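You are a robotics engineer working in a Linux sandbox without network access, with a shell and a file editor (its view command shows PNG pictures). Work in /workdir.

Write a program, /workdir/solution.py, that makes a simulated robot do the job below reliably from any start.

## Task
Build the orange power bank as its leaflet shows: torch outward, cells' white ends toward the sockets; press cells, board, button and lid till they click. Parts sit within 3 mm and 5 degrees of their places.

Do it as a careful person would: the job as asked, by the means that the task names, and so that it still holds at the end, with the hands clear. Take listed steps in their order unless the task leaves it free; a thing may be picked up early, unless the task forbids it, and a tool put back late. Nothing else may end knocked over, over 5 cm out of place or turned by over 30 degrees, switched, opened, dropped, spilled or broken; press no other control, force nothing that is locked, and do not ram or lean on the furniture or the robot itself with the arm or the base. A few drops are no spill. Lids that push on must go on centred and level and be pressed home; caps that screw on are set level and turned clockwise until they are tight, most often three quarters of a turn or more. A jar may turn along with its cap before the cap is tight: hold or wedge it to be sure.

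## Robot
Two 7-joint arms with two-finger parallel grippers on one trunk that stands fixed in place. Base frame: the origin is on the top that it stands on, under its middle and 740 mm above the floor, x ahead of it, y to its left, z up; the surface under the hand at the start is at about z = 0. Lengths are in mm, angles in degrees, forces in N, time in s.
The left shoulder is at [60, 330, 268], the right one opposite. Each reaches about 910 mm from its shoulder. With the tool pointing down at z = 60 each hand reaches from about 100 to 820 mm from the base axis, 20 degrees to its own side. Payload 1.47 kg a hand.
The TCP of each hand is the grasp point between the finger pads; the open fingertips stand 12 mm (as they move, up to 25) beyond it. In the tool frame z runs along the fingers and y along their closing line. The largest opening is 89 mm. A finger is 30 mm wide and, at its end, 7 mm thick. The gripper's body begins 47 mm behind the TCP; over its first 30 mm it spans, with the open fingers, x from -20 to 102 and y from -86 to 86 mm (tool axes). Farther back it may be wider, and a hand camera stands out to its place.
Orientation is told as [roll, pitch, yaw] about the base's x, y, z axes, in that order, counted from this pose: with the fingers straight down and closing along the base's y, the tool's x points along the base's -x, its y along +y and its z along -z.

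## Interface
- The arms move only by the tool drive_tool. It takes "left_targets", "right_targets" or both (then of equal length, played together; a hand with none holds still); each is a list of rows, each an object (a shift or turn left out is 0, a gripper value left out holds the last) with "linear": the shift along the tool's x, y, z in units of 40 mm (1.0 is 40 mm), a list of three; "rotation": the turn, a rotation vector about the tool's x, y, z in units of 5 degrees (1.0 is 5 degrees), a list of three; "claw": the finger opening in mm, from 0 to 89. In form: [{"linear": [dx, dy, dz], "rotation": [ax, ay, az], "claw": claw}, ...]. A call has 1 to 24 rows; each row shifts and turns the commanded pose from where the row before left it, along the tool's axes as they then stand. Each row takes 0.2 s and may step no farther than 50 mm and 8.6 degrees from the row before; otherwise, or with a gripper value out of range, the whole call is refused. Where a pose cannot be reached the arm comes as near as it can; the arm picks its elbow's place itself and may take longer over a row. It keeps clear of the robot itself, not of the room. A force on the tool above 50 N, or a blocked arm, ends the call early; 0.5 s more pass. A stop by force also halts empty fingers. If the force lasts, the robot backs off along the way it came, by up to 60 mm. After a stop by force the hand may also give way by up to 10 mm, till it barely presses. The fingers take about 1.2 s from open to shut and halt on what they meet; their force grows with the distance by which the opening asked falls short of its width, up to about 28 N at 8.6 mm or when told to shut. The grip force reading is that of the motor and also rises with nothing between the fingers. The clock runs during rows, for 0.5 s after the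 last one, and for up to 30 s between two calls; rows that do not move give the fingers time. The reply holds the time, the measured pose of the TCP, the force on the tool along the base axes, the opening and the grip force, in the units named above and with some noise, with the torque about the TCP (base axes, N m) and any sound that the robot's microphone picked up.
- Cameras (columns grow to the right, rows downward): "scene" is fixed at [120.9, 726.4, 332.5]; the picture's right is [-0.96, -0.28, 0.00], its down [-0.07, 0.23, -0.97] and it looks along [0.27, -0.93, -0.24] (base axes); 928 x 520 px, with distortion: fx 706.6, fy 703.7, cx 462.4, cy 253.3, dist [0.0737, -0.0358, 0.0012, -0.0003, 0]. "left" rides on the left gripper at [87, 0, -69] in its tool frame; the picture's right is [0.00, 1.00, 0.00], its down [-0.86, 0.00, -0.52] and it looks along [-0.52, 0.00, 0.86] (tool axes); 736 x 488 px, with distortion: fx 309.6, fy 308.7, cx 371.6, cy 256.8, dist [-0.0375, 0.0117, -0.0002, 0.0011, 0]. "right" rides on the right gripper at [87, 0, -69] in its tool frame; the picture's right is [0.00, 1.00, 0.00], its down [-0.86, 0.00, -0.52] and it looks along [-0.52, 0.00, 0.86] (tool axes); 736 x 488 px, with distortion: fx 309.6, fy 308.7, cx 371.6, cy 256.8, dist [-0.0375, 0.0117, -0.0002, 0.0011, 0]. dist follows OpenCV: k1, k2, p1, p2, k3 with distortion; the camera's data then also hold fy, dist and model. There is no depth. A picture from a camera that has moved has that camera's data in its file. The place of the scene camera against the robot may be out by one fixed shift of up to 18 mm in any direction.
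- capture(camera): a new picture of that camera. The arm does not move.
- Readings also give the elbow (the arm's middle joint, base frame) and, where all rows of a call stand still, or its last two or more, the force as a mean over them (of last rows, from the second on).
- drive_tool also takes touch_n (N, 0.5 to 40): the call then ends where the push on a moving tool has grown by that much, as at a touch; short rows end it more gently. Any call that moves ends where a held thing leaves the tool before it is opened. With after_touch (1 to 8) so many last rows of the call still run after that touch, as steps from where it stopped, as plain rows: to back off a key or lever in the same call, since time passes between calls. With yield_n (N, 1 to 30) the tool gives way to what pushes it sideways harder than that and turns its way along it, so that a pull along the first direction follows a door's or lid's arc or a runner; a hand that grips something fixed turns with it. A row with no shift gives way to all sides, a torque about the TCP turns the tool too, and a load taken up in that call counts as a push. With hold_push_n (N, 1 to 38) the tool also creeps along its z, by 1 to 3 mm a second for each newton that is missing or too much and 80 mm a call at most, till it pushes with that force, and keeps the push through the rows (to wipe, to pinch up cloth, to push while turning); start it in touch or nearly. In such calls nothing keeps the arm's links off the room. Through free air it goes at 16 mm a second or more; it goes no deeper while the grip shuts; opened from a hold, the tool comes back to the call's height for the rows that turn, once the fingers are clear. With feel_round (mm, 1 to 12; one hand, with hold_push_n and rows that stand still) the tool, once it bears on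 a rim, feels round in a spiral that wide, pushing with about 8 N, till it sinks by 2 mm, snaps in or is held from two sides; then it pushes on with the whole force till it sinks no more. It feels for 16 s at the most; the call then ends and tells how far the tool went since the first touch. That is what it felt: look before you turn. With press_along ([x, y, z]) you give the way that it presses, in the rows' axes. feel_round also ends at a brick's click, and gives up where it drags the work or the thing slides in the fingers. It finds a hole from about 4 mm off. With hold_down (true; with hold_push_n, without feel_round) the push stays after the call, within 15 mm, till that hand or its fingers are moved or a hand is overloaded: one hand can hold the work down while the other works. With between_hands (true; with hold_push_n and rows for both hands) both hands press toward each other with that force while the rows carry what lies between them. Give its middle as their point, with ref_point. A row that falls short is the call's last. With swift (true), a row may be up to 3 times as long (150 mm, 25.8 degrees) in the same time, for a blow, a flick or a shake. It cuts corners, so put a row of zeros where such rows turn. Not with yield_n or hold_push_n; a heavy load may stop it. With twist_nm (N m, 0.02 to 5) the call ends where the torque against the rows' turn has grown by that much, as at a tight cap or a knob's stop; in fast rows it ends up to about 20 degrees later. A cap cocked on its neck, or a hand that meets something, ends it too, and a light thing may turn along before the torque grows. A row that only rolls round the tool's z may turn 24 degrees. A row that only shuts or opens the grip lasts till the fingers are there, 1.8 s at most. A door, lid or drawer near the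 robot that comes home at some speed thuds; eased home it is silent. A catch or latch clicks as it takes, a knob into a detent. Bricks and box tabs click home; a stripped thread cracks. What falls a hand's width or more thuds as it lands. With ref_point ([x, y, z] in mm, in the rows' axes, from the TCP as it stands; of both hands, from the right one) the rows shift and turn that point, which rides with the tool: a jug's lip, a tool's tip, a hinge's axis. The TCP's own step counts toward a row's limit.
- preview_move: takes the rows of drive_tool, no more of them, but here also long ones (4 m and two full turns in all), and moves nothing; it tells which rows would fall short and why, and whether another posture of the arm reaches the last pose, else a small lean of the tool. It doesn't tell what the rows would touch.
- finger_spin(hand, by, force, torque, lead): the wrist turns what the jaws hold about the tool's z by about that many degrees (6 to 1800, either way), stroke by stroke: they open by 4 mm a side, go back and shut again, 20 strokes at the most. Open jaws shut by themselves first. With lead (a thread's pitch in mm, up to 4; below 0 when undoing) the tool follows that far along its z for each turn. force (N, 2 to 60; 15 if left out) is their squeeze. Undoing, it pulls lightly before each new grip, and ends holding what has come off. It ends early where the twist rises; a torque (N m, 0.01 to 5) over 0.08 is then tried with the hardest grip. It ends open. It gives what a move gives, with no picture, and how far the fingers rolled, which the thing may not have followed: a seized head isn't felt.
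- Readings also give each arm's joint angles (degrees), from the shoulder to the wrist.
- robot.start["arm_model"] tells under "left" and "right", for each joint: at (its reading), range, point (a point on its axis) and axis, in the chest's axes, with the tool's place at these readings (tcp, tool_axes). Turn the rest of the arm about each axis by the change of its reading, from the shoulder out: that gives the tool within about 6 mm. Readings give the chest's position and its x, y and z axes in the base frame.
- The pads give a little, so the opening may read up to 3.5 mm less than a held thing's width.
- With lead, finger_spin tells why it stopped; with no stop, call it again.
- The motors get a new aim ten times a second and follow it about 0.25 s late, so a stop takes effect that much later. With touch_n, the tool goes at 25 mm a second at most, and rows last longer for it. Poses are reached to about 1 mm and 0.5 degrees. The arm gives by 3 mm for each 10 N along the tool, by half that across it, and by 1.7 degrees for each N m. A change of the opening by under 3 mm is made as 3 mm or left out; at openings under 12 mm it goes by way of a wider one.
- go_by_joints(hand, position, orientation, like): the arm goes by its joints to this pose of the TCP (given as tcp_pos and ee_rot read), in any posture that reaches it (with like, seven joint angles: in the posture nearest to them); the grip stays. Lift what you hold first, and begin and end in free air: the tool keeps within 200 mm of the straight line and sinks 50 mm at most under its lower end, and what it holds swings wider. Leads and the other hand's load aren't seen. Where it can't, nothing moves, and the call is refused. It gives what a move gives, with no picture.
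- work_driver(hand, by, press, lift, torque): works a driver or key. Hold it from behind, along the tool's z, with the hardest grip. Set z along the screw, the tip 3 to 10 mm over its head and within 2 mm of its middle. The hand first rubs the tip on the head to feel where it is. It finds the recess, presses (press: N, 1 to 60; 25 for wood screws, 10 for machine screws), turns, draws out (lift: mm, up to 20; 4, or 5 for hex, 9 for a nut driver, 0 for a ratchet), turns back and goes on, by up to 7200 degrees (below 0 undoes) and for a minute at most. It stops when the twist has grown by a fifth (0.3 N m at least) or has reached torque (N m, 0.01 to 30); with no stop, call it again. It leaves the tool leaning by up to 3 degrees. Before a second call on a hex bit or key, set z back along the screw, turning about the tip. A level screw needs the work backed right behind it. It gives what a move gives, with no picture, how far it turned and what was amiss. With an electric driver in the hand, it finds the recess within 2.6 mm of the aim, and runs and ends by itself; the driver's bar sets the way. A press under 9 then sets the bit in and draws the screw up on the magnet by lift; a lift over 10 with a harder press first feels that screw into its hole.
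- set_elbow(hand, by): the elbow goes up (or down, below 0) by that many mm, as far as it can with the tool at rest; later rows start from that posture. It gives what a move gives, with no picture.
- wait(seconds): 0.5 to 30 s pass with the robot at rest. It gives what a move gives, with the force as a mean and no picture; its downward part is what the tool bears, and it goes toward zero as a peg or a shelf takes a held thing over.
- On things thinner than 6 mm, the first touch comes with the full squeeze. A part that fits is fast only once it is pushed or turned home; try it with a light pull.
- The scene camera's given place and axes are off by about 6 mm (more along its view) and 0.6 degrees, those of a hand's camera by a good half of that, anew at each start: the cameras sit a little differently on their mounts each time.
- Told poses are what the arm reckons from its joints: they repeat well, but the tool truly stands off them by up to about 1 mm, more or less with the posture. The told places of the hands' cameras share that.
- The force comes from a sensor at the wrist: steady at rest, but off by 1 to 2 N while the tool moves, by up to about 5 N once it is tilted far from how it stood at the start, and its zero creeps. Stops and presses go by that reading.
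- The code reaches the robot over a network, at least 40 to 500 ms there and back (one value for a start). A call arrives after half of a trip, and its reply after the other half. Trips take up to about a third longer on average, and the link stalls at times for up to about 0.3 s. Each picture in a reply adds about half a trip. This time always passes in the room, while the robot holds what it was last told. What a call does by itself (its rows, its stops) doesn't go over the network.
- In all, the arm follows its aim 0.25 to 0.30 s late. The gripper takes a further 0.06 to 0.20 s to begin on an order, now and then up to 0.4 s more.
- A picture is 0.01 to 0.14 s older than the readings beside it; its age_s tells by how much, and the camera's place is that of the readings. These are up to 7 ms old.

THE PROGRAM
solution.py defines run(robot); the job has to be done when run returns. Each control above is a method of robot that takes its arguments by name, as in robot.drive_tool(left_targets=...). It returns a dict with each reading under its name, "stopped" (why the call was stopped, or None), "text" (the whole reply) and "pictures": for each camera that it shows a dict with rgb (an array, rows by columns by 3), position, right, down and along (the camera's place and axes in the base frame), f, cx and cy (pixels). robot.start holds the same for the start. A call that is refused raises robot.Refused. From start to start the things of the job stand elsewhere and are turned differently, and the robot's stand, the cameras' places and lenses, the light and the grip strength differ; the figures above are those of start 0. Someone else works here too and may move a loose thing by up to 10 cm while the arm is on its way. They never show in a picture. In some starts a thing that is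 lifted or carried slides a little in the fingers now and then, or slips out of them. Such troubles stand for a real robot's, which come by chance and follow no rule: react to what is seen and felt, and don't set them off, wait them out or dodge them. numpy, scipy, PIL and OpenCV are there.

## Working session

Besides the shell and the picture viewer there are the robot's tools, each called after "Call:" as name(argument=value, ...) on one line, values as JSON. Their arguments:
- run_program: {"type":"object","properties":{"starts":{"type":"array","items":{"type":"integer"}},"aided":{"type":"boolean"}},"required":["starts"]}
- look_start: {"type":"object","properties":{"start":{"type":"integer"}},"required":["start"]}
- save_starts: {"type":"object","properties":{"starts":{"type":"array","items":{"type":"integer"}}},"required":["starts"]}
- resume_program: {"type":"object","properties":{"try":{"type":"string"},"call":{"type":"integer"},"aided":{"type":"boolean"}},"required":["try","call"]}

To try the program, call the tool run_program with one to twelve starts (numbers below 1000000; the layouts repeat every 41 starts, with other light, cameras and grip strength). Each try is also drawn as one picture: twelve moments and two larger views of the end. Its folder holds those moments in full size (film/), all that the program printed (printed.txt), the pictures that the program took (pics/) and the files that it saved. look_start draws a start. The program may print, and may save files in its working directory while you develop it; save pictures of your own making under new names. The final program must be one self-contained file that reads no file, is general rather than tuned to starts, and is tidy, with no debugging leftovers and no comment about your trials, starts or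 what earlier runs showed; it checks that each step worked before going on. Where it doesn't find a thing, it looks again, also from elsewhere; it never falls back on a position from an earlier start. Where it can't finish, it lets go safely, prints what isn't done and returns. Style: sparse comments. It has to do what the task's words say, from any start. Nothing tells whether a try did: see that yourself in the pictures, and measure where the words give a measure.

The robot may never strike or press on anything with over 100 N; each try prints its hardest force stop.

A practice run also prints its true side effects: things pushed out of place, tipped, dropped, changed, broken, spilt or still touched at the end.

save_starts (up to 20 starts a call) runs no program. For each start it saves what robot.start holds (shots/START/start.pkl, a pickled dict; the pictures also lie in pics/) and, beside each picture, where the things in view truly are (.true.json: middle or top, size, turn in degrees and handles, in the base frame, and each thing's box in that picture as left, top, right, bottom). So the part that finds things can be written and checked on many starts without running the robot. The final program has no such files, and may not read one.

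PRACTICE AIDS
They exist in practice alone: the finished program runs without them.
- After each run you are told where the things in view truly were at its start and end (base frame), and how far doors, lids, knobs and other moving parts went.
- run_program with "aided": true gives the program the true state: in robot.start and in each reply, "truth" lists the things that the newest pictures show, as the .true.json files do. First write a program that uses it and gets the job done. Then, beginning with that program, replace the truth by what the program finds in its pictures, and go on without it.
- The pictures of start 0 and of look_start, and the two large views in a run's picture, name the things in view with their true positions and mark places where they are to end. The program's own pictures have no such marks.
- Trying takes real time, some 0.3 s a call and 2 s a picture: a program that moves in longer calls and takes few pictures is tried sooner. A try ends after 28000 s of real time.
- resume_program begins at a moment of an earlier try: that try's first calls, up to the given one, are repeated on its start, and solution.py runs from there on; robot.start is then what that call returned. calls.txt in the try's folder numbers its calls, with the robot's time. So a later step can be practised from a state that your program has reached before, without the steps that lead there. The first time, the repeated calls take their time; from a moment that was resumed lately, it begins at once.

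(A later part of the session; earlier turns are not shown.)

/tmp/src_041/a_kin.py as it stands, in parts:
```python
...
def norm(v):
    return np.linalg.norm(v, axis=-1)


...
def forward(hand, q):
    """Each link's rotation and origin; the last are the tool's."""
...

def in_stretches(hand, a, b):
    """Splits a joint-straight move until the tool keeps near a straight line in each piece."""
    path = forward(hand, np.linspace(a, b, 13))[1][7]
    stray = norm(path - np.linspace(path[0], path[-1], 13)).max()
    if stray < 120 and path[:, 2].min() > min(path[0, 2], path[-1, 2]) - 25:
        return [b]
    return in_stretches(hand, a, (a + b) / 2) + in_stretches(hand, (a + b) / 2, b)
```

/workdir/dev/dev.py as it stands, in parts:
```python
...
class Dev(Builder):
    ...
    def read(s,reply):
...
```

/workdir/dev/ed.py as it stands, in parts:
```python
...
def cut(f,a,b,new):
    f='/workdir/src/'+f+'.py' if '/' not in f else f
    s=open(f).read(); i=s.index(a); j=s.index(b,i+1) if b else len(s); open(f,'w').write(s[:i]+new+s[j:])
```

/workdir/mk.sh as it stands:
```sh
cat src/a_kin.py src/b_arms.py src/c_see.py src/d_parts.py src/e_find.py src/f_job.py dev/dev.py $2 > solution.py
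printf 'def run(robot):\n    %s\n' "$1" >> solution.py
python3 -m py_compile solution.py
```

```bash
cd /workdir && cat src/e_find.py
```

```text
# ---------------------------------------------------------------- finding

def level_grid(z, x, y, step):
    return np.stack(np.meshgrid(np.arange(*x, step), np.arange(*y, step), [z], indexing="ij"), -1)[:, :, 0]


def beneath(thing, points, margin):
    """Whether points lie straight over or under a thing, grown by the margin."""
    points = apply(inv(thing.pose), np.asarray(points) * [1, 1, 0] - 20 * UP)
    return thing.shape.hides(1e5 * thing.pose[2, :3], points, margin)


def contrast(a, b, paint):
    return ramp(norm(a - b) / (np.minimum(a, b).mean(-1) + 40), *((0.05, 0.14) if paint == "foam" else (0.12, 0.3)))


def on_plane(shot, z, x, y, step):
    """Points of a level grid and the colours seen there."""
    points = level_grid(z, x, y, step)
    seen = shot.shows(points.reshape(-1, 3)).reshape(points.shape[:2])
    return points, shot.colours(shot.pixels(points)) * seen[..., None]


def evenly_lit(shot):
    """A copy of the picture, scaled by how bright the mat shows in it."""
    shot, colours = copy.copy(shot), shot.rgb[::4, ::4]
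    mat = colours[likeness(colours, "mat") > 0.8]
    if len(mat) > 300:
        shot.rgb = shot.rgb * np.float32(90 / np.median(mat.mean(1)))
    return shot


def mat_corner(shots):
    """The far right corner of the work mat."""
    mat = 0
    for shot in shots:
        points, colours = on_plane(shot, 0, (100, 640), (-1000, 100), 3)
        mat = np.maximum(mat, likeness(colours, "mat"))
    labels, _ = ndimage.label(ndimage.binary_opening(mat > 0.5, iterations=2))
    found = points[(labels > 0) & (np.bincount(labels.ravel())[labels] > 600)]
    if not len(found):
        raise Trouble("the work mat is not to be seen")
    return np.percentile(found[:, 0], 99.5), np.percentile(found[:, 1], 0.3)


PATCHES = {
    "shell": [("orange", (-84, 84, 12), (-17, 17, 3), 7)],
    "lid": [("orange", (-84, 40, 8), (-17, 17, 3), 15), ("black", (60.5, 65.5, 2), (-2.5, 2.5, 2), 15)],
    "torch plate": [("chalk", (0, 0, 1), (-16, 16, 4), z) for z in (14, 18)],
    "contact plate": [("blue", (0, 0, 1), (-16, 16, 4), z) for z in (14, 18)],
    "socket plate": [("soot", (0, 0, 1), (-16, 16, 4), z) for z in (14, 18)],
    "cell": [("green", (-27, 16, 6), (-4, 4, 2), 3), ("white", (25, 29, 2), (-4, 4, 2), 3)],
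    "board": [("red", (-13, -3, 2), (-16, -7, 2), 1.5), ("red", (-3, -3, 1), (-16, 16, 4), 1.5), ("grey", (4, 11, 2), (-9, 9, 2), 8)],
    "button": [("yellow", (-3, 3, 2), (-3, 3, 2), z) for z in (4, 11)],
    "pad": [("foam", (-26, 26, 4), (-14, 14, 3), 3)],
    "lying torch plate": [("chalk", (-7, 7, 3), (s * 9, s * 17, 2), 2.5) for s in SIDES] + [("yellow", (1.5, 4.5, 2), (-1.5, 1.5, 2), 2.5)],
    "prone torch plate": [("chalk", (-7, 7, 3), (-17, 17, 7), 2.5)],
    "lying contact plate": [("blue", (-8, -5, 2), (-17, 17, 5), 2.5), ("blue", (-1, 7, 3), (-3, 3, 2), 2.5)],
    "lying socket plate": [("soot", (x, x, 1), (-17, 17, 5), 2.5) for x in (-8, -5, 7.5)],
    "lying button": [("yellow", (-4, 4, 3), (-3, 3, 2), 8)],
    "cell rest": [("white", (-22, 22, 3), (-65, 65, 5), 4)],
    "pad rest": [("grey", (-28, 28, 4), (-45, 45, 6), 8)],
}


class Pattern:
    """What a thing, with others on it, shows from above: painted spots, and spots astride its outline."""

    def __init__(self, things):
        self.spots, self.paints = np.zeros((0, 3)), np.zeros(0, str)
        for thing in things:
            bare = ~beneath(thing, self.spots, 1.0)
            rows = [(paint, (x, y, z)) for paint, xs, ys, z in PATCHES[thing.kind] for x in np.linspace(*xs) for y in np.linspace(*ys)]
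            self.spots = np.vstack([self.spots[bare], apply(thing.pose, [p for _, p in rows])])
            self.paints = np.r_[self.paints[bare], [paint for paint, _ in rows]]
        counts = np.array([np.sum(self.paints == paint) for paint in self.paints])
        self.weights = counts ** -0.6 / np.sum(counts ** -0.6)
        self.paint = PATCHES[things[0].kind][0][0]
        corners = apply(things[0].pose, things[0].shape.corners)
        low, high = corners.min(0), corners.max(0)
        self.half, middle = (high - low)[:2] / 2, (high + low)[:2] / 2
        ways = [(u, s) for s in SIDES for u in (-0.7, -0.25, 0.25, 0.7)]
        ways = np.array(ways + [way[::-1] for way in ways])
        outward = np.where(np.abs(ways) == 1, ways, 0)
        edge = middle + ways * self.half
        self.top = np.median(self.spots[self.paints == self.paint, 2])
        self.hub_paint = self.paints[np.argmin(norm(self.spots[:, :2] - middle))]
        self.hub_top = np.median(self.spots[self.paints == self.hub_paint, 2])
        self.rim = np.vstack([np.c_[edge + outward * out, np.full(len(edge), z)]
                              for out, z in ((-np.minimum(3, self.half), self.top), (4, high[2]), (4, low[2]))])

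    def painted(self, colours):
        """How well each spot's colour goes with its paint."""
        out = np.zeros(colours.shape[:-1])
        for paint in set(self.paints):
            out[..., self.paints == paint] = likeness(colours[..., self.paints == paint, :], paint)
        return out

    def match(self, shots, pose):
        points = apply(pose, self.spots)
        weights = np.array([self.weights * shot.shows(points) for shot in shots])
        painted = self.painted(np.array([shot.colours(shot.pixels(points)[None])[0] for shot in shots]))
        return (weights * painted).sum() / (weights.sum() + 0.03)


def lens_glow(shots, pose):
    """How yellow the torch plate's outer face shows where its lens belongs."""
    spots = apply(pose, [(-1.6, y, z) for y in (-2, 2) for z in (12, 15)])
    colours = [shot.colours(shot.pixels(spots)[None])[0].mean(0) for shot in shots if apply(inv(pose), shot.camera[:3, 3])[0] < -20]
    return max([((r + g) / 2 - b) / (r + g + b + 30) for r, g, b in colours], default=0.05)


class Chart:
    """Pictures from well above the table, searched for the things of the job."""

    def __init__(self, shots, room):
        self.shots, self.room = [evenly_lit(shot) for shot in shots], room
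        self.x, self.y = (30, room.front + 25), (room.mat_right - 70, room.mat_right + 700)
        self.open, self.grounds = [], []
        for shot in self.shots:
            self.open.append(ndimage.binary_erosion(on_plane(shot, 10, self.x, self.y, 5)[1].any(2), iterations=2, border_value=1))
            small = cv2.resize(np.minimum(shot.rgb, 255).astype(np.uint8), None, fx=0.25, fy=0.25, interpolation=cv2.INTER_AREA)
            self.grounds.append(cv2.resize(cv2.medianBlur(small, 41), tuple(shot.size.tolist())).astype(np.float32))

    def views(self, points):
        """For each picture: the points' colours, the ground's colours there, and how much they count."""
        i, j = (np.clip(np.rint((points[..., k] - span[0]) / 5), 0, self.open[0].shape[k] - 1).astype(int) for k, span in enumerate((self.x, self.y)))
        for shot, clear, ground in zip(self.shots, self.open, self.grounds):
            uv = shot.pixels(points).astype(np.float32)
            yield shot.colours(uv), sample(ground, uv), clear[i, j] * (350 / norm(points - shot.camera[:3, 3])) ** 4

    def shade(self, pose):
        points = apply(pose, level_grid(0, (-18, 19), (-3, 4), 3))
        sums = np.sum([((colours.mean(-1) * weight).sum(), weight.sum()) for colours, _, weight in self.views(points)], 0)
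        return sums[0] / (sums[1] + 1e-3)

    def gap(self):
        """The middle of the largest patch of the table that no picture shows well, if there is one."""
        points = level_grid(10, (70, self.room.front), self.room.mat_right + np.array([-20, 640]), 10)
        blank = sum(weight for _, _, weight in self.views(points)) < 0.25
        for thing in FIXTURES:
            blank &= norm(points[..., :2] - thing.pose[:2, 3]) > 110
        depth = ndimage.distance_transform_edt(blank)
        return points[np.unravel_index(np.argmax(depth), depth.shape)][:2] if depth.max() > 2 else None

    def seeds(self, pattern, step):
        points = level_grid(pattern.hub_top, self.x, self.y, step)
        votes, total = 0, 1e-3
        for colours, ground, weight in self.views(points):
            votes = votes + weight * likeness(colours, pattern.hub_paint) * contrast(colours, ground, pattern.hub_paint)
            total = total + weight
        near = ndimage.binary_dilation(votes / total > 0.45, iterations=1 + int(0.5 * pattern.half.min() / step))
        return points[near]

    def scores(self, pattern, places):
        """How well a pattern goes with the pictures at each (x, y, yaw)."""
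        n = len(pattern.spots)
        points = np.vstack([pattern.spots, pattern.rim]) @ np.swapaxes(turn_about(2, places[:, 2]), 1, 2) + (places * [1, 1, 0])[:, None]
        sums = np.zeros((4, len(places)))
        for colours, _, weight in self.views(points.astype(np.float32)):
            painted = pattern.painted(colours[:, :n])
            inner, *outer = np.split(colours[:, n:], 3, 1)
            edged = np.maximum(*(contrast(inner, o, pattern.paint) for o in outer)) * np.maximum(likeness(inner, pattern.paint), 0.5)
            w, v = weight[:, :n] * pattern.weights, np.min(np.split(weight[:, n:], 3, 1), 0) / edged.shape[1]
            sums += [(w * painted).sum(1), w.sum(1), (v * edged).sum(1), v.sum(1)]
        return sums[0] / (sums[1] + 0.03) * sums[2] / (sums[3] + 0.03)

    def candidates(self, pattern, count, others, supports=None):
        """The best few poses for a pattern, apart from each other and from other things, with their scores."""
        step = np.clip(pattern.half.min() / 3.5, 2, 6)
        turn = min(45, np.degrees(2 * step / pattern.half.max()))
        seeds = self.seeds(pattern, step)
        for thing in others:
            seeds = seeds[~beneath(thing, seeds, 0.5 * pattern.half.min() + 2)]
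        if supports:
            seeds = seeds[np.any([beneath(thing, seeds, pattern.half.max()) for thing in supports], 0)]
        places = np.array([(x, y, yaw) for x, y, _ in seeds for yaw in np.arange(0, 360, turn)]).reshape(-1, 3)
        scores = np.concatenate([self.scores(pattern, places[i:i + 4000]) for i in range(0, len(places), 4000)] + [[]])
        nearby = np.array(list(itertools.product((0, -1, 1, -2, 2), repeat=3))) * [step, step, turn] / 4
        found = []
        while len(found) < count and len(scores) and scores.max() > 0.25:
            tries = places[np.argmax(scores)] + nearby
            finer = self.scores(pattern, tries)
            x, y, yaw = tries[np.argmax(finer)]
            found.append((finer.max(), flat(x, y, 0, yaw)))
            inside = np.abs(apply(inv(found[-1][1]), places * [1, 1, 0])[:, :2])
            scores[(inside < pattern.half + max(0.7 * pattern.half.min(), 6)).all(1)] = 0
        return found

    def measure(self, kind, guess, cover=()):
        sigma = {"button": (3, 3, 0.1, 0.02, 0.02, 0.02), "cell": (3, 3, 0.25, 0.02, 0.02, 4)}.get(kind, (3, 3, 0.1, 0.02, 0.02, 3))
        blinds = [Thing(thing.kind, guess @ thing.pose) for thing in cover]
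        return fit([(shot.among(blinds), SHAPES[kind]) for shot in self.shots], guess, sigma)

    def find(self, kind, stance, others, count=1, cover=(), least=0.42):
        """Up to so many things of a kind that stand in this way; cover gives parts that stand on or by it."""
        pattern = Pattern([Thing(kind, stance)] + [Thing(thing.kind, stance @ thing.pose) for thing in cover])
        found = []
        for score, place in self.candidates(pattern, count + 1, others) if count else ():
            guesses = [place @ stance @ turn for turn in [np.eye(4)] + MISTAKES.get(kind, [])]
            pose, share = max((self.measure(kind, guess, cover) for guess in guesses), key=lambda f: f[1])
            self.note("find", kind, score, share, pose)
            if score > least and share > max(least, 0.42):
                found.append((score + share, Thing(kind, pose)))
        return [thing for _, thing in sorted(found, key=lambda f: -f[0])[:count]]

    def confirm(self, kind, guess):
        """The thing, if it is about there."""
        pose, share = self.measure(kind, guess)
        score = self.scores(Pattern([Thing(kind, flat(0, 0, pose[2, 3]))]), np.array([[*pose[:2, 3], yaw_of(pose)]]))[0]
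        self.note("confirm", kind, score, share, pose)
        return [Thing(kind, pose)] if score > 0.3 and share > 0.35 else []

    def hunt(self, part, last, things, wrong, slots=()):
        """A part that may lie anyhow, also on other things, or stand in one of these slots; wrong are earlier misreadings."""
        guesses = [(1.0, Thing(part, pose @ flat(0, y))) for pose in slots for y in (-4, 4)]
        alike = FIXTURES + [thing for thing in things if thing.part == part]
        for kind in [part] + [kind for kind in FALLEN if FALLEN[kind].part == part]:
            stances = [(z, flat(0, 0, z + RESTING.get(kind, 0))) for z in ((0, 4) if kind in SLOTS else (0, 6, 12, 20))]
            for z, stance in stances + [(0, ON_END)] * (kind in SLOTS):
                found = self.candidates(Pattern([Thing(kind, stance)]), 3, alike if z else FIXTURES + things, things if z > 4 else None)
                guesses += [(score, Thing(kind, place @ stance, kind not in SLOTS)) for score, place in found]
        found = []
        for score, thing in sorted(guesses, key=lambda guess: -guess[0])[:10 + 2 * len(slots)]:
            views = [(shot, thing.shape) for shot in self.shots]
            for shift in (3, 1.5):
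                thing.pose, share = fit(views, thing.pose, thing.play(shift, shift if thing.stray else 0.3, 1.3 * shift))
            pattern = Pattern([Thing(thing.kind, np.eye(4))])
            free = np.all([t.shape.distance(apply(inv(t.pose) @ thing.pose, pattern.spots)) > -0.5 for t in things], 0)
            merit = share * pattern.match(self.shots, thing.pose) * free.mean()
            self.note("hunt", thing.kind, score, merit, thing.pose)
            doubt = 0.2 * sum(norm((thing.pose - t.pose)[:2, 3]) < 8 for t in wrong if t.kind == thing.kind)
            if merit > 0.25:
                found.append((merit - doubt - norm((thing.pose - last)[:2, 3]) / 2500, thing))
        return [thing for _, thing in sorted(found, key=lambda f: -f[0])[:1]]


def find_as_laid_out(chart, fitted, wanted, rests):
    """The shell and the loose parts among those wanted. Brings the rests, kept by their kind, up to date."""
    shells = chart.find("shell", flat(0, 0), FIXTURES, cover=fitted, least=0.6 - 0.025 * len(fitted))
    loose = chart.find("lid", flat(0, 0), FIXTURES + shells, wanted["lid"], least=0.5)

    def taken(*kinds):
        return FIXTURES + shells + loose + [rests[kind] for kind in kinds if kind in rests]

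    rests.update((thing.kind, thing) for thing in chart.find("cell rest", flat(0, 0), taken(), least=0.7))
    loose += chart.find("cell", flat(0, 0, CELL_RADIUS + 1), taken(), wanted["cell"])
    plates = [kind for kind in RACK if wanted[kind]]
    for kind in [kind for kind in ("contact plate", "socket plate") if kind in plates][:1]:
        beside = [Thing(k, inv(RACK[kind]) @ RACK[k]) for k in plates if k != kind]
        for plate in chart.find(kind, flat(0, 0, 4), taken(), cover=beside):
            turned = not beside and "plate rest" in rests and rests["plate rest"].pose[:2, 0] @ plate.pose[:2, 0] < 0
            rests["plate rest"] = Thing("plate rest", plate.pose @ flat(0, 0, 0, 180 * turned) @ inv(RACK[kind]))
    for kind in plates if "plate rest" in rests else ():
        loose += chart.confirm(kind, rests["plate rest"].pose @ RACK[kind])
    for board in chart.find("board", flat(0, 0, 13), taken("plate rest"), wanted["board"]):
        rests["board rest"] = Thing("board rest", board.pose @ flat(-0.8, 0, -13))
        loose.append(board)
    loose += chart.find("button", flat(0, 0), taken("plate rest"), wanted["button"])
    for rest in chart.find("pad rest", flat(0, 0), taken("plate rest", "cell rest", "board rest"), min(wanted["pad"], 1), least=0.35):
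        rests["pad rest"] = rest
        for pad in (rest.pose @ flat(0, 31 * s, 13) for s in SIDES):
            if chart.shade(raised(pad, 3)) < 0.89 * chart.shade(raised(rest.pose, 3)):
                loose.append(Thing("pad", chart.measure("pad", pad)[0]))
    return shells, loose
```

```bash
cd /workdir && cat > /tmp/e.py <<'EOF'
exec(open('/workdir/dev/ed.py').read())
cut('a_kin','def in_stretches','    return in_stretches(hand, a, (a + b) / 2)','''def in_stretches(hand, a, b):
    """Splits a joint-straight move until the tool keeps near a straight line, and tilts little, in each piece."""
    rots, origins = forward(hand, np.linspace(a, b, 13))
    path, axes = origins[7], rots[7][:, :, 2]
    stray = norm(path - np.linspace(path[0], path[-1], 13)).max()
    if stray < 120 and path[:, 2].min() > min(path[0, 2], path[-1, 2]) - 25 and (axes @ axes[0]).min() > 0.8:
        return [b]
''')
EOF
cat dev/ed.py; python3 /tmp/e.py; tail -12 src/a_kin.py; sh mk.sh 'attempt(Dev(robot),drops=(0,1,2),until=3)'
```

```text
def sub(f,a,b,n=1):
    f='/workdir/src/'+f+'.py' if '/' not in f else f
    s=open(f).read(); assert s.count(a)>=1,(f,a); open(f,'w').write(s.replace(a,b,n))
def cut(f,a,b,new):
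    f='/workdir/src/'+f+'.py' if '/' not in f else f
    s=open(f).read(); i=s.index(a); j=s.index(b,i+1) if b else len(s); open(f,'w').write(s[:i]+new+s[j:])
    return None


def in_stretches(hand, a, b):
    """Splits a joint-straight move until the tool keeps near a straight line, and tilts little, in each piece."""
    rots, origins = forward(hand, np.linspace(a, b, 13))
    path, axes = origins[7], rots[7][:, :, 2]
    stray = norm(path - np.linspace(path[0], path[-1], 13)).max()
    if stray < 120 and path[:, 2].min() > min(path[0, 2], path[-1, 2]) - 25 and (axes @ axes[0]).min() > 0.8:
        return [b]
    return in_stretches(hand, a, (a + b) / 2) + in_stretches(hand, (a + b) / 2, b)
```

Call:
run_program(starts=[6,2,0,3], aided=true)

```text
start 6: the program ran to its end; ended at 819 s after 480 calls; force stops 0; side effects: none; picture: runs/046_start6/film.png
truly, at the start (base frame, mm): orange bank shell middle [203.0, -122.0, 6.0], turned -138.0 degrees; white torch plate middle [252.0, -306.0, 15.0], turned -107.0 degrees; blue contact plate middle [241.0, -343.0, 15.0], turned -107.0 degrees; black socket plate middle [231.0, -379.0, 15.0], turned -107.0 degrees; grey foam pad middle [421.0, -204.0, 15.0], turned -94.0 degrees; grey foam pad middle [483.0, -208.0, 15.0], turned -94.0 degrees; green battery cell middle [335.0, 186.0, 9.0], turned -166.0 degrees; green battery cell middle [296.0, 121.0, 9.0], turned -111.0 degrees; green battery cell middle [370.0, 103.0, 11.0], turned -97.0 degrees; green battery cell middle [142.0, 78.0, 9.0], turned -132.0 degrees; red power board middle [344.0, -237.0, 17.0], turned -97.0 degrees; yellow push button middle [336.0, -367.0, 7.0], turned 28.0 degrees; orange bank lid middle [441.0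, 65.0, 7.0], turned -93.0 degrees; foam pad rest middle [452.0, -206.0, 7.0], turned -94.0 degrees; power board rest middle [344.0, -236.0, 7.0], turned -97.0 degrees; leaflet middle [619.0, -118.0, 133.0], turned -90.0 degrees
truly, at the end (base frame, mm): orange bank shell middle [204.0, -122.0, 6.0], turned -138.0 degrees; white torch plate middle [271.0, -62.0, 14.0], turned -138.0 degrees; blue contact plate middle [216.0, -111.0, 14.0], turned -138.0 degrees; black socket plate middle [136.0, -182.0, 14.0], turned 42.0 degrees; grey foam pad middle [421.0, -204.0, 15.0], turned -94.0 degrees; grey foam pad middle [483.0, -208.0, 15.0], turned -94.0 degrees; green battery cell middle [335.0, 186.0, 9.0], turned -166.0 degrees; green battery cell middle [296.0, 121.0, 9.0], turned -111.0 degrees; green battery cell middle [370.0, 103.0, 11.0], turned -97.0 degrees; green battery cell middle [142.0, 78.0, 9.0], turned -132.0 degrees; red power board middle [344.0, -237.0, 17.0], turned -97.0 degrees; yellow push button middle [336.0, -367.0, 7.0], turned 28.0 degrees; orange bank lid middle [441.0, 65.0, 7.0], turned -93.0 degrees; leaflet middle [619.0, 450.0, 133.0], turned -90.0 degrees
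DONE

start 2: the program ran to its end; ended at 631 s after 432 calls; force stops 0; side effects: none; picture: runs/046_start2/film.png
truly, at the start (base frame, mm): orange bank shell middle [125.0, -162.0, 6.0], turned -100.0 degrees; white torch plate middle [257.0, -269.0, 15.0], turned -96.0 degrees; blue contact plate middle [253.0, -307.0, 15.0], turned -96.0 degrees; black socket plate middle [249.0, -345.0, 15.0], turned -96.0 degrees; grey foam pad middle [359.0, -370.0, 15.0], turned -95.0 degrees; grey foam pad middle [421.0, -376.0, 15.0], turned -95.0 degrees; green battery cell middle [419.0, -67.0, 9.0], turned 85.0 degrees; green battery cell middle [155.0, 92.0, 9.0], turned -54.0 degrees; green battery cell middle [248.0, -189.0, 9.0], turned 109.0 degrees; green battery cell middle [308.0, -117.0, 9.0], turned -85.0 degrees; red power board middle [435.0, -191.0, 17.0], turned -71.0 degrees; yellow push button middle [371.0, -277.0, 7.0], turned -64.0 degrees; orange bank lid middle [453.0, 148.0, 7.0], turned 15.0 degrees; leaflet middle [619.0, -130.0, 133.0], turned -90.0 degrees; foam pad rest middle [390.0, -373.0, 7.0], turned -95.0 degrees; white cell rest middle [305.0, 45.0, 3.0], turned -90.0 degrees
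truly, at the end (base frame, mm): orange bank shell middle [146.0, -145.0, 6.0], turned -86.0 degrees; white torch plate middle [140.0, -55.0, 14.0], turned -86.0 degrees; blue contact plate middle [145.0, -128.0, 14.0], turned -86.0 degrees; black socket plate middle [152.0, -236.0, 14.0], turned 94.0 degrees; grey foam pad middle [359.0, -370.0, 15.0], turned -95.0 degrees; grey foam pad middle [421.0, -376.0, 15.0], turned -95.0 degrees; green battery cell middle [419.0, -67.0, 9.0], turned 85.0 degrees; green battery cell middle [155.0, 92.0, 9.0], turned -54.0 degrees; green battery cell middle [248.0, -189.0, 9.0], turned 109.0 degrees; green battery cell middle [308.0, -117.0, 9.0], turned -85.0 degrees; red power board middle [435.0, -191.0, 17.0], turned -71.0 degrees; yellow push button middle [371.0, -277.0, 7.0], turned -64.0 degrees; orange bank lid middle [453.0, 148.0, 7.0], turned 15.0 degrees; purple back cover middle [325.0, 450.0, 35.0], turned -90.0 degrees; leaflet middle [619.0, 450.0, 133.0], turned -90.0 degrees; clamped phone middle [329.0, 450.0, 19.0], turned -90.0 degrees
DONE

start 0: the program ran to its end; ended at 705 s after 457 calls; force stops 0; side effects: none; picture: runs/046_start0/film.png
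truly, at the start (base frame, mm): orange bank shell middle [265.0, -91.0, 6.0], turned -22.0 degrees; white torch plate middle [197.0, -272.0, 15.0], turned -84.0 degrees; blue contact plate middle [200.0, -310.0, 15.0], turned -84.0 degrees; black socket plate middle [204.0, -348.0, 15.0], turned -84.0 degrees; grey foam pad middle [414.0, -305.0, 15.0], turned -90.0 degrees; grey foam pad middle [476.0, -305.0, 15.0], turned -90.0 degrees; green battery cell middle [274.0, 172.0, 9.0], turned -159.0 degrees; green battery cell middle [124.0, -39.0, 9.0], turned 173.0 degrees; green battery cell middle [203.0, -30.0, 9.0], turned -18.0 degrees; green battery cell middle [360.0, 73.0, 9.0], turned -111.0 degrees; red power board middle [299.0, -207.0, 17.0], turned -82.0 degrees; yellow push button middle [342.0, -270.0, 7.0], turned -123.0 degrees; orange bank lid middle [449.0, -82.0, 7.0], turned -71.0 degrees; foam pad rest middle [445.0, -305.0, 7.0], turned -90.0 degrees; power board rest middle [299.0, -206.0, 7.0], turned -82.0 degrees; leaflet middle [615.0, -147.0, 133.0], turned -91.0 degrees
truly, at the end (base frame, mm): orange bank shell middle [267.0, -92.0, 6.0], turned -22.0 degrees; white torch plate middle [183.0, -58.0, 14.0], turned -22.0 degrees; blue contact plate middle [251.0, -86.0, 14.0], turned 158.0 degrees; black socket plate middle [350.0, -126.0, 14.0], turned 158.0 degrees; grey foam pad middle [414.0, -305.0, 15.0], turned -90.0 degrees; grey foam pad middle [476.0, -305.0, 15.0], turned -90.0 degrees; green battery cell middle [274.0, 172.0, 9.0], turned -159.0 degrees; green battery cell middle [124.0, -39.0, 9.0], turned 173.0 degrees; green battery cell middle [204.0, -27.0, 9.0], turned -18.0 degrees; green battery cell middle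 [360.0, 73.0, 9.0], turned -111.0 degrees; red power board middle [299.0, -207.0, 17.0], turned -82.0 degrees; yellow push button middle [342.0, -270.0, 7.0], turned -123.0 degrees; orange bank lid middle [449.0, -82.0, 7.0], turned -71.0 degrees; leaflet middle [619.0, 450.0, 133.0], turned -90.0 degrees
DONE

start 3: the program ran to its end; ended at 985 s after 552 calls; force stops 0; side effects: none; picture: runs/046_start3/film.png
truly, at the start (base frame, mm): orange bank shell middle [236.0, -368.0, 6.0], turned 42.0 degrees; white torch plate middle [219.0, -506.0, 15.0], turned -103.0 degrees; blue contact plate middle [210.0, -543.0, 15.0], turned -103.0 degrees; black socket plate middle [202.0, -580.0, 15.0], turned -103.0 degrees; grey foam pad middle [364.0, -555.0, 15.0], turned -90.0 degrees; grey foam pad middle [426.0, -555.0, 15.0], turned -90.0 degrees; green battery cell middle [125.0, -145.0, 9.0], turned -57.0 degrees; green battery cell middle [81.0, -501.0, 9.0], turned 65.0 degrees; green battery cell middle [277.0, -89.0, 9.0], turned 140.0 degrees; green battery cell middle [434.0, -458.0, 9.0], turned -94.0 degrees; red power board middle [295.0, -539.0, 17.0], turned -93.0 degrees; yellow push button middle [214.0, -647.0, 7.0], turned -47.0 degrees; orange bank lid middle [372.0, -382.0, 7.0], turned -89.0 degrees; leaflet middle [569.0, 200.0, 133.0], turned -90.0 degrees; grey plate rest middle [210.0, -543.0, 5.0], turned -103.0 degrees; purple back cover middle [275.0, 200.0, 35.0], turned -90.0 degrees
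truly, at the end (base frame, mm): orange bank shell middle [239.0, -365.0, 6.0], turned 43.0 degrees; white torch plate middle [172.0, -426.0, 14.0], turned 43.0 degrees; blue contact plate middle [455.0, -620.0, 1.0], turned 150.0 degrees; black socket plate middle [202.0, -580.0, 15.0], turned -103.0 degrees; grey foam pad middle [362.0, -553.0, 15.0], turned -87.0 degrees; grey foam pad middle [451.0, -558.0, 9.0], turned -92.0 degrees; green battery cell middle [125.0, -145.0, 9.0], turned -57.0 degrees; green battery cell middle [81.0, -501.0, 9.0], turned 65.0 degrees; green battery cell middle [277.0, -89.0, 9.0], turned 140.0 degrees; green battery cell middle [422.0, -458.0, 9.0], turned -94.0 degrees; red power board middle [295.0, -539.0, 17.0], turned -93.0 degrees; orange bank lid middle [372.0, -312.0, 7.0], turned -89.0 degrees; white cell rest middle [255.0, -205.0, 3.0], turned -90.0 degrees; red scrap tray middle [330.0, 355.0, 10.0], turned -90.0 degrees; leaflet middle [571.0, -399.0, 133.0], turned -91.0 degrees; purple back cover middle [275.0, 200.0, 35.0], turned -90.0 degrees
TROUBLE the contact plate cannot be brought to its place
```

```bash
cd /workdir && cat dev/sum.sh dev/n.sh; H=30 sh dev/sum.sh 046 | grep -v -E "would fall short|relay none" | cut -c1-200
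```

```text
# sum.sh run : unusual notes of every start
for d in $(ls -d /workdir/runs/$1_* | sort -t t -k3 -n); do echo "== ${d##*/} $(tail -1 $d/printed.txt | cut -c1-80) ref:$(grep -c ^REF $d/log.txt) downs:$(grep -c ' down ' $d/log.txt) touches:$(grep -c '[0-9] touch ' $d/log.txt)"; grep -E '^ODD|^>> #[0-9]+ (DROP|SLIDE|slid|again|stock [0-9]+ (0|1 \{.[a-z])|plan (relay|shell))' $d/log.txt | sed -E 's/^>> //; s/ +/ /g' | cut -c1-150 | head -${H:-12}; done
# n.sh run_start [from] [to]  : notes, short
grep -E '^(>>|ODD|REF)' /workdir/runs/$1/log.txt | awk -v a=${2:-0} -v b=${3:-99999} '{n=substr($2,2)+0; if ($1=="REFUSED" || (n>=a && n<=b)) print}' | sed -E 's/^>> //; s/ +/ /g; s/\[ /[/g; s/true-fit/T/; s/ tilt 0$//; s/-0\. /0 /g; s/0\. /0 /g; s/np.float64//g; s/array//g' | cut -c1-${W:-150}
== 046_start0 DONE ref:1 downs:5 touches:0
#43 DROP torch plate pick [ 197. -273. 72.] ([197.0, -272.0, 15.0], 1)
#43 again the torch plate slipped out of the fingers
#142 DROP contact plate way 0.38 [ 216. -244. 86.] ([217.0, -243.0, 20.0], 90)
#142 again the contact plate slipped out of the fingers
#167 again the contact plate had to be pushed clear
#183 plan relay left cost 48 price 0 [ 208.39 -223.21] lift 0.0
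#205 again the fingers did not close on the contact plate
#222 plan relay left cost 48 price 0 [ 202.31 -228.1 ] lift 0.0
== 046_start2 DONE ref:0 downs:8 touches:0
#22 plan shell 20 20 15 left cost 44 price 30 [ 124.19 -162.13] lift 0.0
#67 DROP torch plate way 0.71 [ 160. -145. 136.] ([101.0, -104.0, 1.0], 90)
#67 again the torch plate slipped out of the fingers
#85 plan relay left cost 43 price 24 [ 100.74 -104.22] lift 0.0
#101 again the torch plate lies the other way round
#101 plan relay left cost 36 price 24 [ 100.57 -104.06] lift 0.0
#130 plan relay up left cost 355 price 187 [200. -96.] lift 0.0
#222 DROP contact plate way 0.40 [ 205. -252. 88.] ([201.0, -248.0, 11.0], 0)
#222 again the contact plate slipped out of the fingers
ODD #272 drive_tool left ['the left tool went since the first touch: [0.0, 0.6, -8.1]', 'stopped in row 2 (left hand): it sank and bears again, or is 
#300 DROP socket plate way 0.07 [ 236. -339. 87.] ([254.0, -328.0, 5.0], 90)
#300 again the socket plate slipped out of the fingers
#319 plan relay left cost 84 price 30 [ 253.89 -327.72] lift 0.0
#355 plan relay up left cost 286 price 187 [200. -96.] lift 0.0
ODD #424 drive_tool left ['the left tool went since the first touch: [1.3, -1.2, -9.3]', 'stopped in row 2 (left hand): it sank and bears again, or is
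== 046_start3 TROUBLE the contact plate cannot be brought to its place ref:0 downs:1 touches:0
#68 DROP torch plate pick [ 213. -505. 71.] ([218.0, -507.0, 15.0], 0)
#68 again the torch plate slipped out of the fingers
ODD #163 drive_tool right ['heard: thud']
#163 DROP contact plate way 0.56 [ 429. -489. 172.] ([455.0, -491.0, 1.0], 90)
#163 again the contact plate slipped out of the fingers
#186 plan relay right cost 220 price 6 [ 456.36 -490.08] lift 0.0
#209 again the fingers did not close on the contact plate
#230 plan relay right cost 330 price 132 [ 454.22 -487.87] lift 0.0
ODD #252 drive_tool right ['stopped in row 3 (right hand): the held thing left the tool; the commanded pose is now the measured one']
#255 again the fingers did not close on the contact plate
#274 plan relay right cost 201 price 30 [ 458.42 -492.62] lift 0.0
#293 again the fingers met something on their way to the contact plate
#314 plan relay right cost 338 price 132 [ 456.22 -493.09] lift 0.0
ODD #336 drive_tool right ['stopped in row 3 (right hand): the held thing left the tool; the commanded pose is now the measured one']
#339 again the fingers did not close on the contact plate
#358 plan relay right cost 337 price 132 [ 459.2 -498.31] lift 0.0
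#382 again the fingers did not close on the contact plate
#404 plan relay right cost 179 price 24 [ 460.01 -494.77] lift 0.0
#427 again the fingers did not close on the contact plate
== 046_start6 DONE ref:0 downs:7 touches:0
#45 DROP torch plate pick [ 253. -307. 72.] ([250.0, -318.0, 9.0], 111)
#45 again the torch plate slipped out of the fingers
#63 plan relay left cost 87 price 30 [ 250.26 -317.44] lift 0.0
#87 again the fingers did not close on the torch plate
#104 plan relay left cost 95 price 30 [ 259.54 -325.8 ] lift 0.0
#134 plan relay up right cost 348 price 187 [ 250. -171.] lift 0.0
#252 DROP contact plate pick [ 255. -348. 73.] ([251.0, -346.0, 15.0], 0)
#252 again the contact plate slipped out of the fingers
#327 DROP socket plate way 0.85 [ 183. -201. 105.] ([197.0, -209.0, 20.0], 90)
#327 again the socket plate slipped out of the fingers
```

View /workdir/runs/046_start3/film.png

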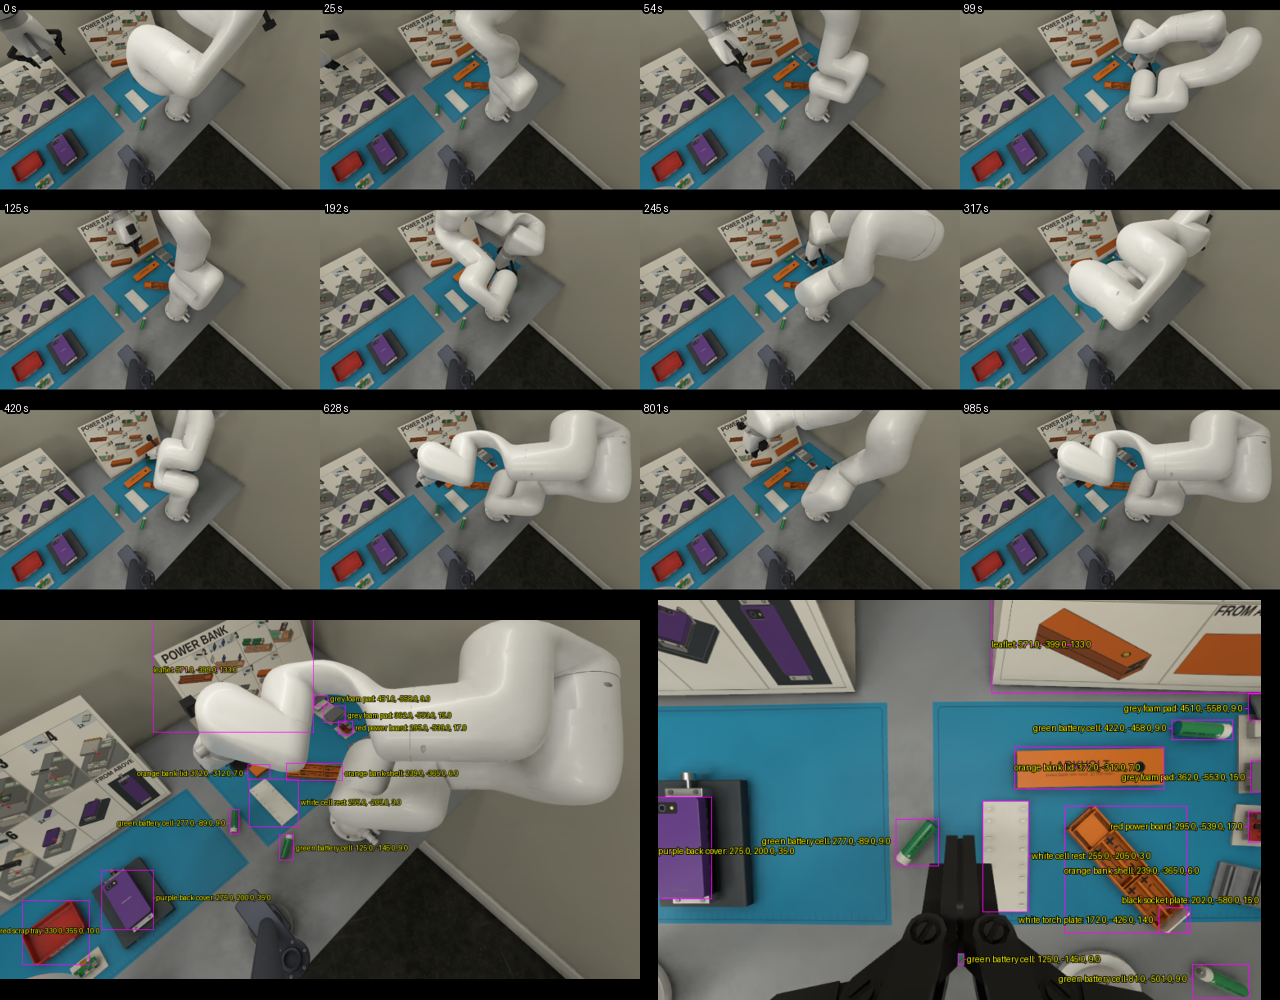

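```bash
cd /workdir && W=210 sh dev/n.sh 046_start3 160 600 | grep -v "shell \[" | grep -v "relay none" | uniq -c -f1 | head -70; W=200 sh dev/n.sh 046_start0 180 210;  W=200 sh dev/n.sh 046_start6 60 90
```

```text
      1 ODD #163 drive_tool right ['heard: thud']
      1 #163 DROP contact plate way 0.56 [429. -489. 172.] ([455.0, -491.0, 1.0], 90)
      1 #163 again the contact plate slipped out of the fingers
      1 #186 stock 6 1 {}
      1 #186 plan relay right cost 220 price 6 [456.36 -490.08] lift 0.0
      1 #202 sight lying contact plate [-1.91 -0.65 -0.83 -0.83 1.12 -0.29] 0.86 | T [0.5 -0.3 0.1] 135 tilt 90
      1 #202 way lying contact plate 1.85 [(-0.36)]
      1 #205 table lying contact plate [-0.6 -0.31 0.53 -0.01 -0.12 -0.15] [0.3 0.2 0.9] 
      1 #207 shut lying contact plate [-0.63 -0.43 -1.06 -0.11 -0.12 -0.15] (30.8, 0.0, ([0.4, 0 , 2.3])) 
      1 #209 again the fingers did not close on the contact plate
      1 #230 stock 6 1 {}
      1 #230 plan relay right cost 330 price 132 [454.22 -487.87] lift 0.0
      1 #247 sight lying contact plate [1.37 0.34 1.15 -0.51 -0.4 0.23] 0.89 | T [-0.6 -0.4 -0.9] 134 tilt 90
      1 #247 way lying contact plate 1.87 [(-0.34)]
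      1 #250 table lying contact plate [-1.37 0.47 0.77 -0.15 -0.05 0.09] [0.2 -0.4 0.5] 
      1 ODD #252 drive_tool right ['stopped in row 3 (right hand): the held thing left the tool; the commanded pose is now the measured one']
      1 #253 shut lying contact plate [1.04 -0.03 -0.36 -0.34 0.06 -0.12] (30.4, 0.0, ([0.4, -0.3, 0.6])) 
      1 #255 again the fingers did not close on the contact plate
      1 #274 stock 5 1 {}
      1 #274 plan relay right cost 201 price 30 [458.42 -492.62] lift 0.0
      1 #290 sight lying contact plate [-1.71 -0.51 -1.52 -0.84 0.19 -0.59] 0.84 | T [0.2 0.1 0.4] 134 tilt 90
      1 #290 way lying contact plate 1.83 [(-0.25)]
      1 #293 again the fingers met something on their way to the contact plate
      1 #314 stock 6 1 {}
      1 #314 plan relay right cost 338 price 132 [456.22 -493.09] lift 0.0
      1 #331 sight lying contact plate [1.54 0.33 0.69 -0.2 -2.17 0.67] 0.87 | T [-0.8 -0.2 -0.3] 135 tilt 90
      1 #331 way lying contact plate 1.85 [(-0.32)]
      1 #334 table lying contact plate [-1.11 0.92 0.15 -0.07 -0.02 -0.13] [0.1 -0.6 0.6] 
      1 ODD #336 drive_tool right ['stopped in row 3 (right hand): the held thing left the tool; the commanded pose is now the measured one']
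      1 #337 shut lying contact plate [0.95 0.95 -1.3 -0.24 0.19 -0.32] (30.8, 0.0, ([0.2, 0.3, 1.3])) 
      1 #339 again the fingers did not close on the contact plate
      1 #358 stock 5 1 {}
      1 #358 plan relay right cost 337 price 132 [459.2 -498.31] lift 0.0
      1 #375 sight lying contact plate [-0.92 0.11 -0.56 0.14 2.4 -0.5 ] 0.82 | T [-0.3 -0.8 -0.3] 135 tilt 90
      1 #375 way lying contact plate 1.79 [(-0.4)]
      1 #378 table lying contact plate [-0.42 0.13 -0.64 -0.02 -0.03 -0.08] [0.5 0.2 0.1] 
      1 #380 shut lying contact plate [1.01 -0.19 -1.5 0.04 -0.03 -0.16] (31.1, 0.1, ([0.7, 0.4, 0.5])) 
      1 #382 again the fingers did not close on the contact plate
      1 #404 stock 6 1 {}
      1 #404 plan relay right cost 179 price 24 [460.01 -494.77] lift 0.0
      1 #420 sight lying contact plate [-2.39 -0.63 -0.83 -1.59 7.83 0.36] 0.81 | T [0.2 0.4 0.2] 134 tilt 90
      1 #420 way lying contact plate 1.8 [(-0.26)]
      1 #423 table lying contact plate [0.02 -0.83 -1.92 0.16 -0.48 0.3 ] [0.3 0.3 1. ] 
      1 #425 shut lying contact plate [0.06 -0.85 -2.94 -0.22 -0.08 0.2 ] (31.1, 0.0, ([-0.1, 0.6, 0.9])) 
      1 #427 again the fingers did not close on the contact plate
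      1 #445 stock 5 1 {}
      1 #445 again the contact plate cannot be brought to its place
      1 #467 stock 6 1 {}
      1 #467 plan relay right cost 339 price 132 [460.03 -495.02] lift 0.0
      1 #485 sight lying contact plate [-1.04 -0.05 -0.2 -1.16 2.23 -0.5 ] 0.89 | T [-1. 0.1 -0.2] 134 tilt 90
      1 #485 way lying contact plate 1.88 [(-0.35)]
      1 #488 table lying contact plate [-1.04 0.36 0.57 -0.06 -0.03 0.03] [0.1 -0.1 0.8] 
      1 #490 shut lying contact plate [-0.25 0.37 -0.2 -0.09 -0.03 -0.04] (40.2, 22.9, ([0.4, 0.1, 0.7])) 
      1 ODD #493 go_by_joints right ['stopped (right hand): the held thing left the tool; the commanded pose is now the measured one']
      1 #493 again the contact plate slipped out of the fingers
      1 #511 stock 5 1 {}
      1 #511 plan relay right cost 207 price 30 [456.11 -618.94] lift 0.0
      1 #528 sight lying contact plate [-0.27 0.22 1.22 -0.74 2.12 -0.07] 0.91 | T [0.2 -0.2 0.3] 134 tilt 90
      1 #528 way lying contact plate 1.9 [(-0.34)]
      1 #531 table lying contact plate [-0.5 -0.8 -0.9 0.07 -0.01 -0.06] [0.6 0.2 2.2] 
      1 #533 shut lying contact plate [-0.64 -0.9 -1.87 0.07 -0.11 -0.06] (31.1, 0.0, ([0.9, 0.4, 2.5])) 
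      1 #535 again the fingers did not close on the contact plate
      1 #552 stock 5 1 {}
      1 #552 again the contact plate cannot be brought to its place
#183 stock 5 1 {}
#183 plan relay left cost 48 price 0 [208.39 -223.21] lift 0.0
#198 sight lying contact plate [0.7 0.41 1.41 0.15 -0.42 0.04] 0.97 | T [0.1 -0.1 -1. ] 180 tilt 90
#198 way lying contact plate 1.88 [(-0.37)]
#201 table lying contact plate [-0.11 0.56 1.96 0.12 -0.03 -0.05] [0.2 0.5 -0.1] 
#203 shut lying contact plate [1.12 0.83 -0.02 0.12 0.17 -0.05] (11.9, 0.0, ([0.3, 0 , 2.7])) 
#205 again the fingers did not close on the contact plate
REFUSED go_by_joints {'hand': 'right', 'position': [235.30099639578958, -118.1029311240705, 83.45794867272207], 'orientation': [3.1592496366964273e-05, -32.999890930457795, -112.47773232979952], 'like
#63 stock 5 1 {}
#63 plan relay left cost 87 price 30 [250.26 -317.44] lift 0.0
ODD #67 preview_move left ["left hand would fall short: row 5 (row 5: the arm would meet the robot's body; short by 14.0 mm and 0.0 degrees; no clear posture reaches the last pose from here)"]
ODD #68 preview_move left ["left hand would fall short: row 4 (row 4: the arm would meet the robot's body; short by 6.0 mm and 0.0 degrees; no clear posture reaches the last pose from here; it does wi
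#80 sight lying torch plate [-0.12 -0.04 0.38 0.77 3.48 -0.92] 0.93 | T [-0.2 -0.6 -4. ] 179 tilt 111
#80 way lying torch plate 1.78 [(-0.52)]
#83 table lying torch plate [-0.57 0.65 0.59 -0.13 -0.07 -0.05] [0.2 0 0 ] 
#85 shut lying torch plate [-0.61 0.72 -1.02 -0.03 -0.17 -0.05] (31.8, 0.3, ([-0.4, -0.4, 2.2])) 
#87 again the fingers did not close on the torch plate
```

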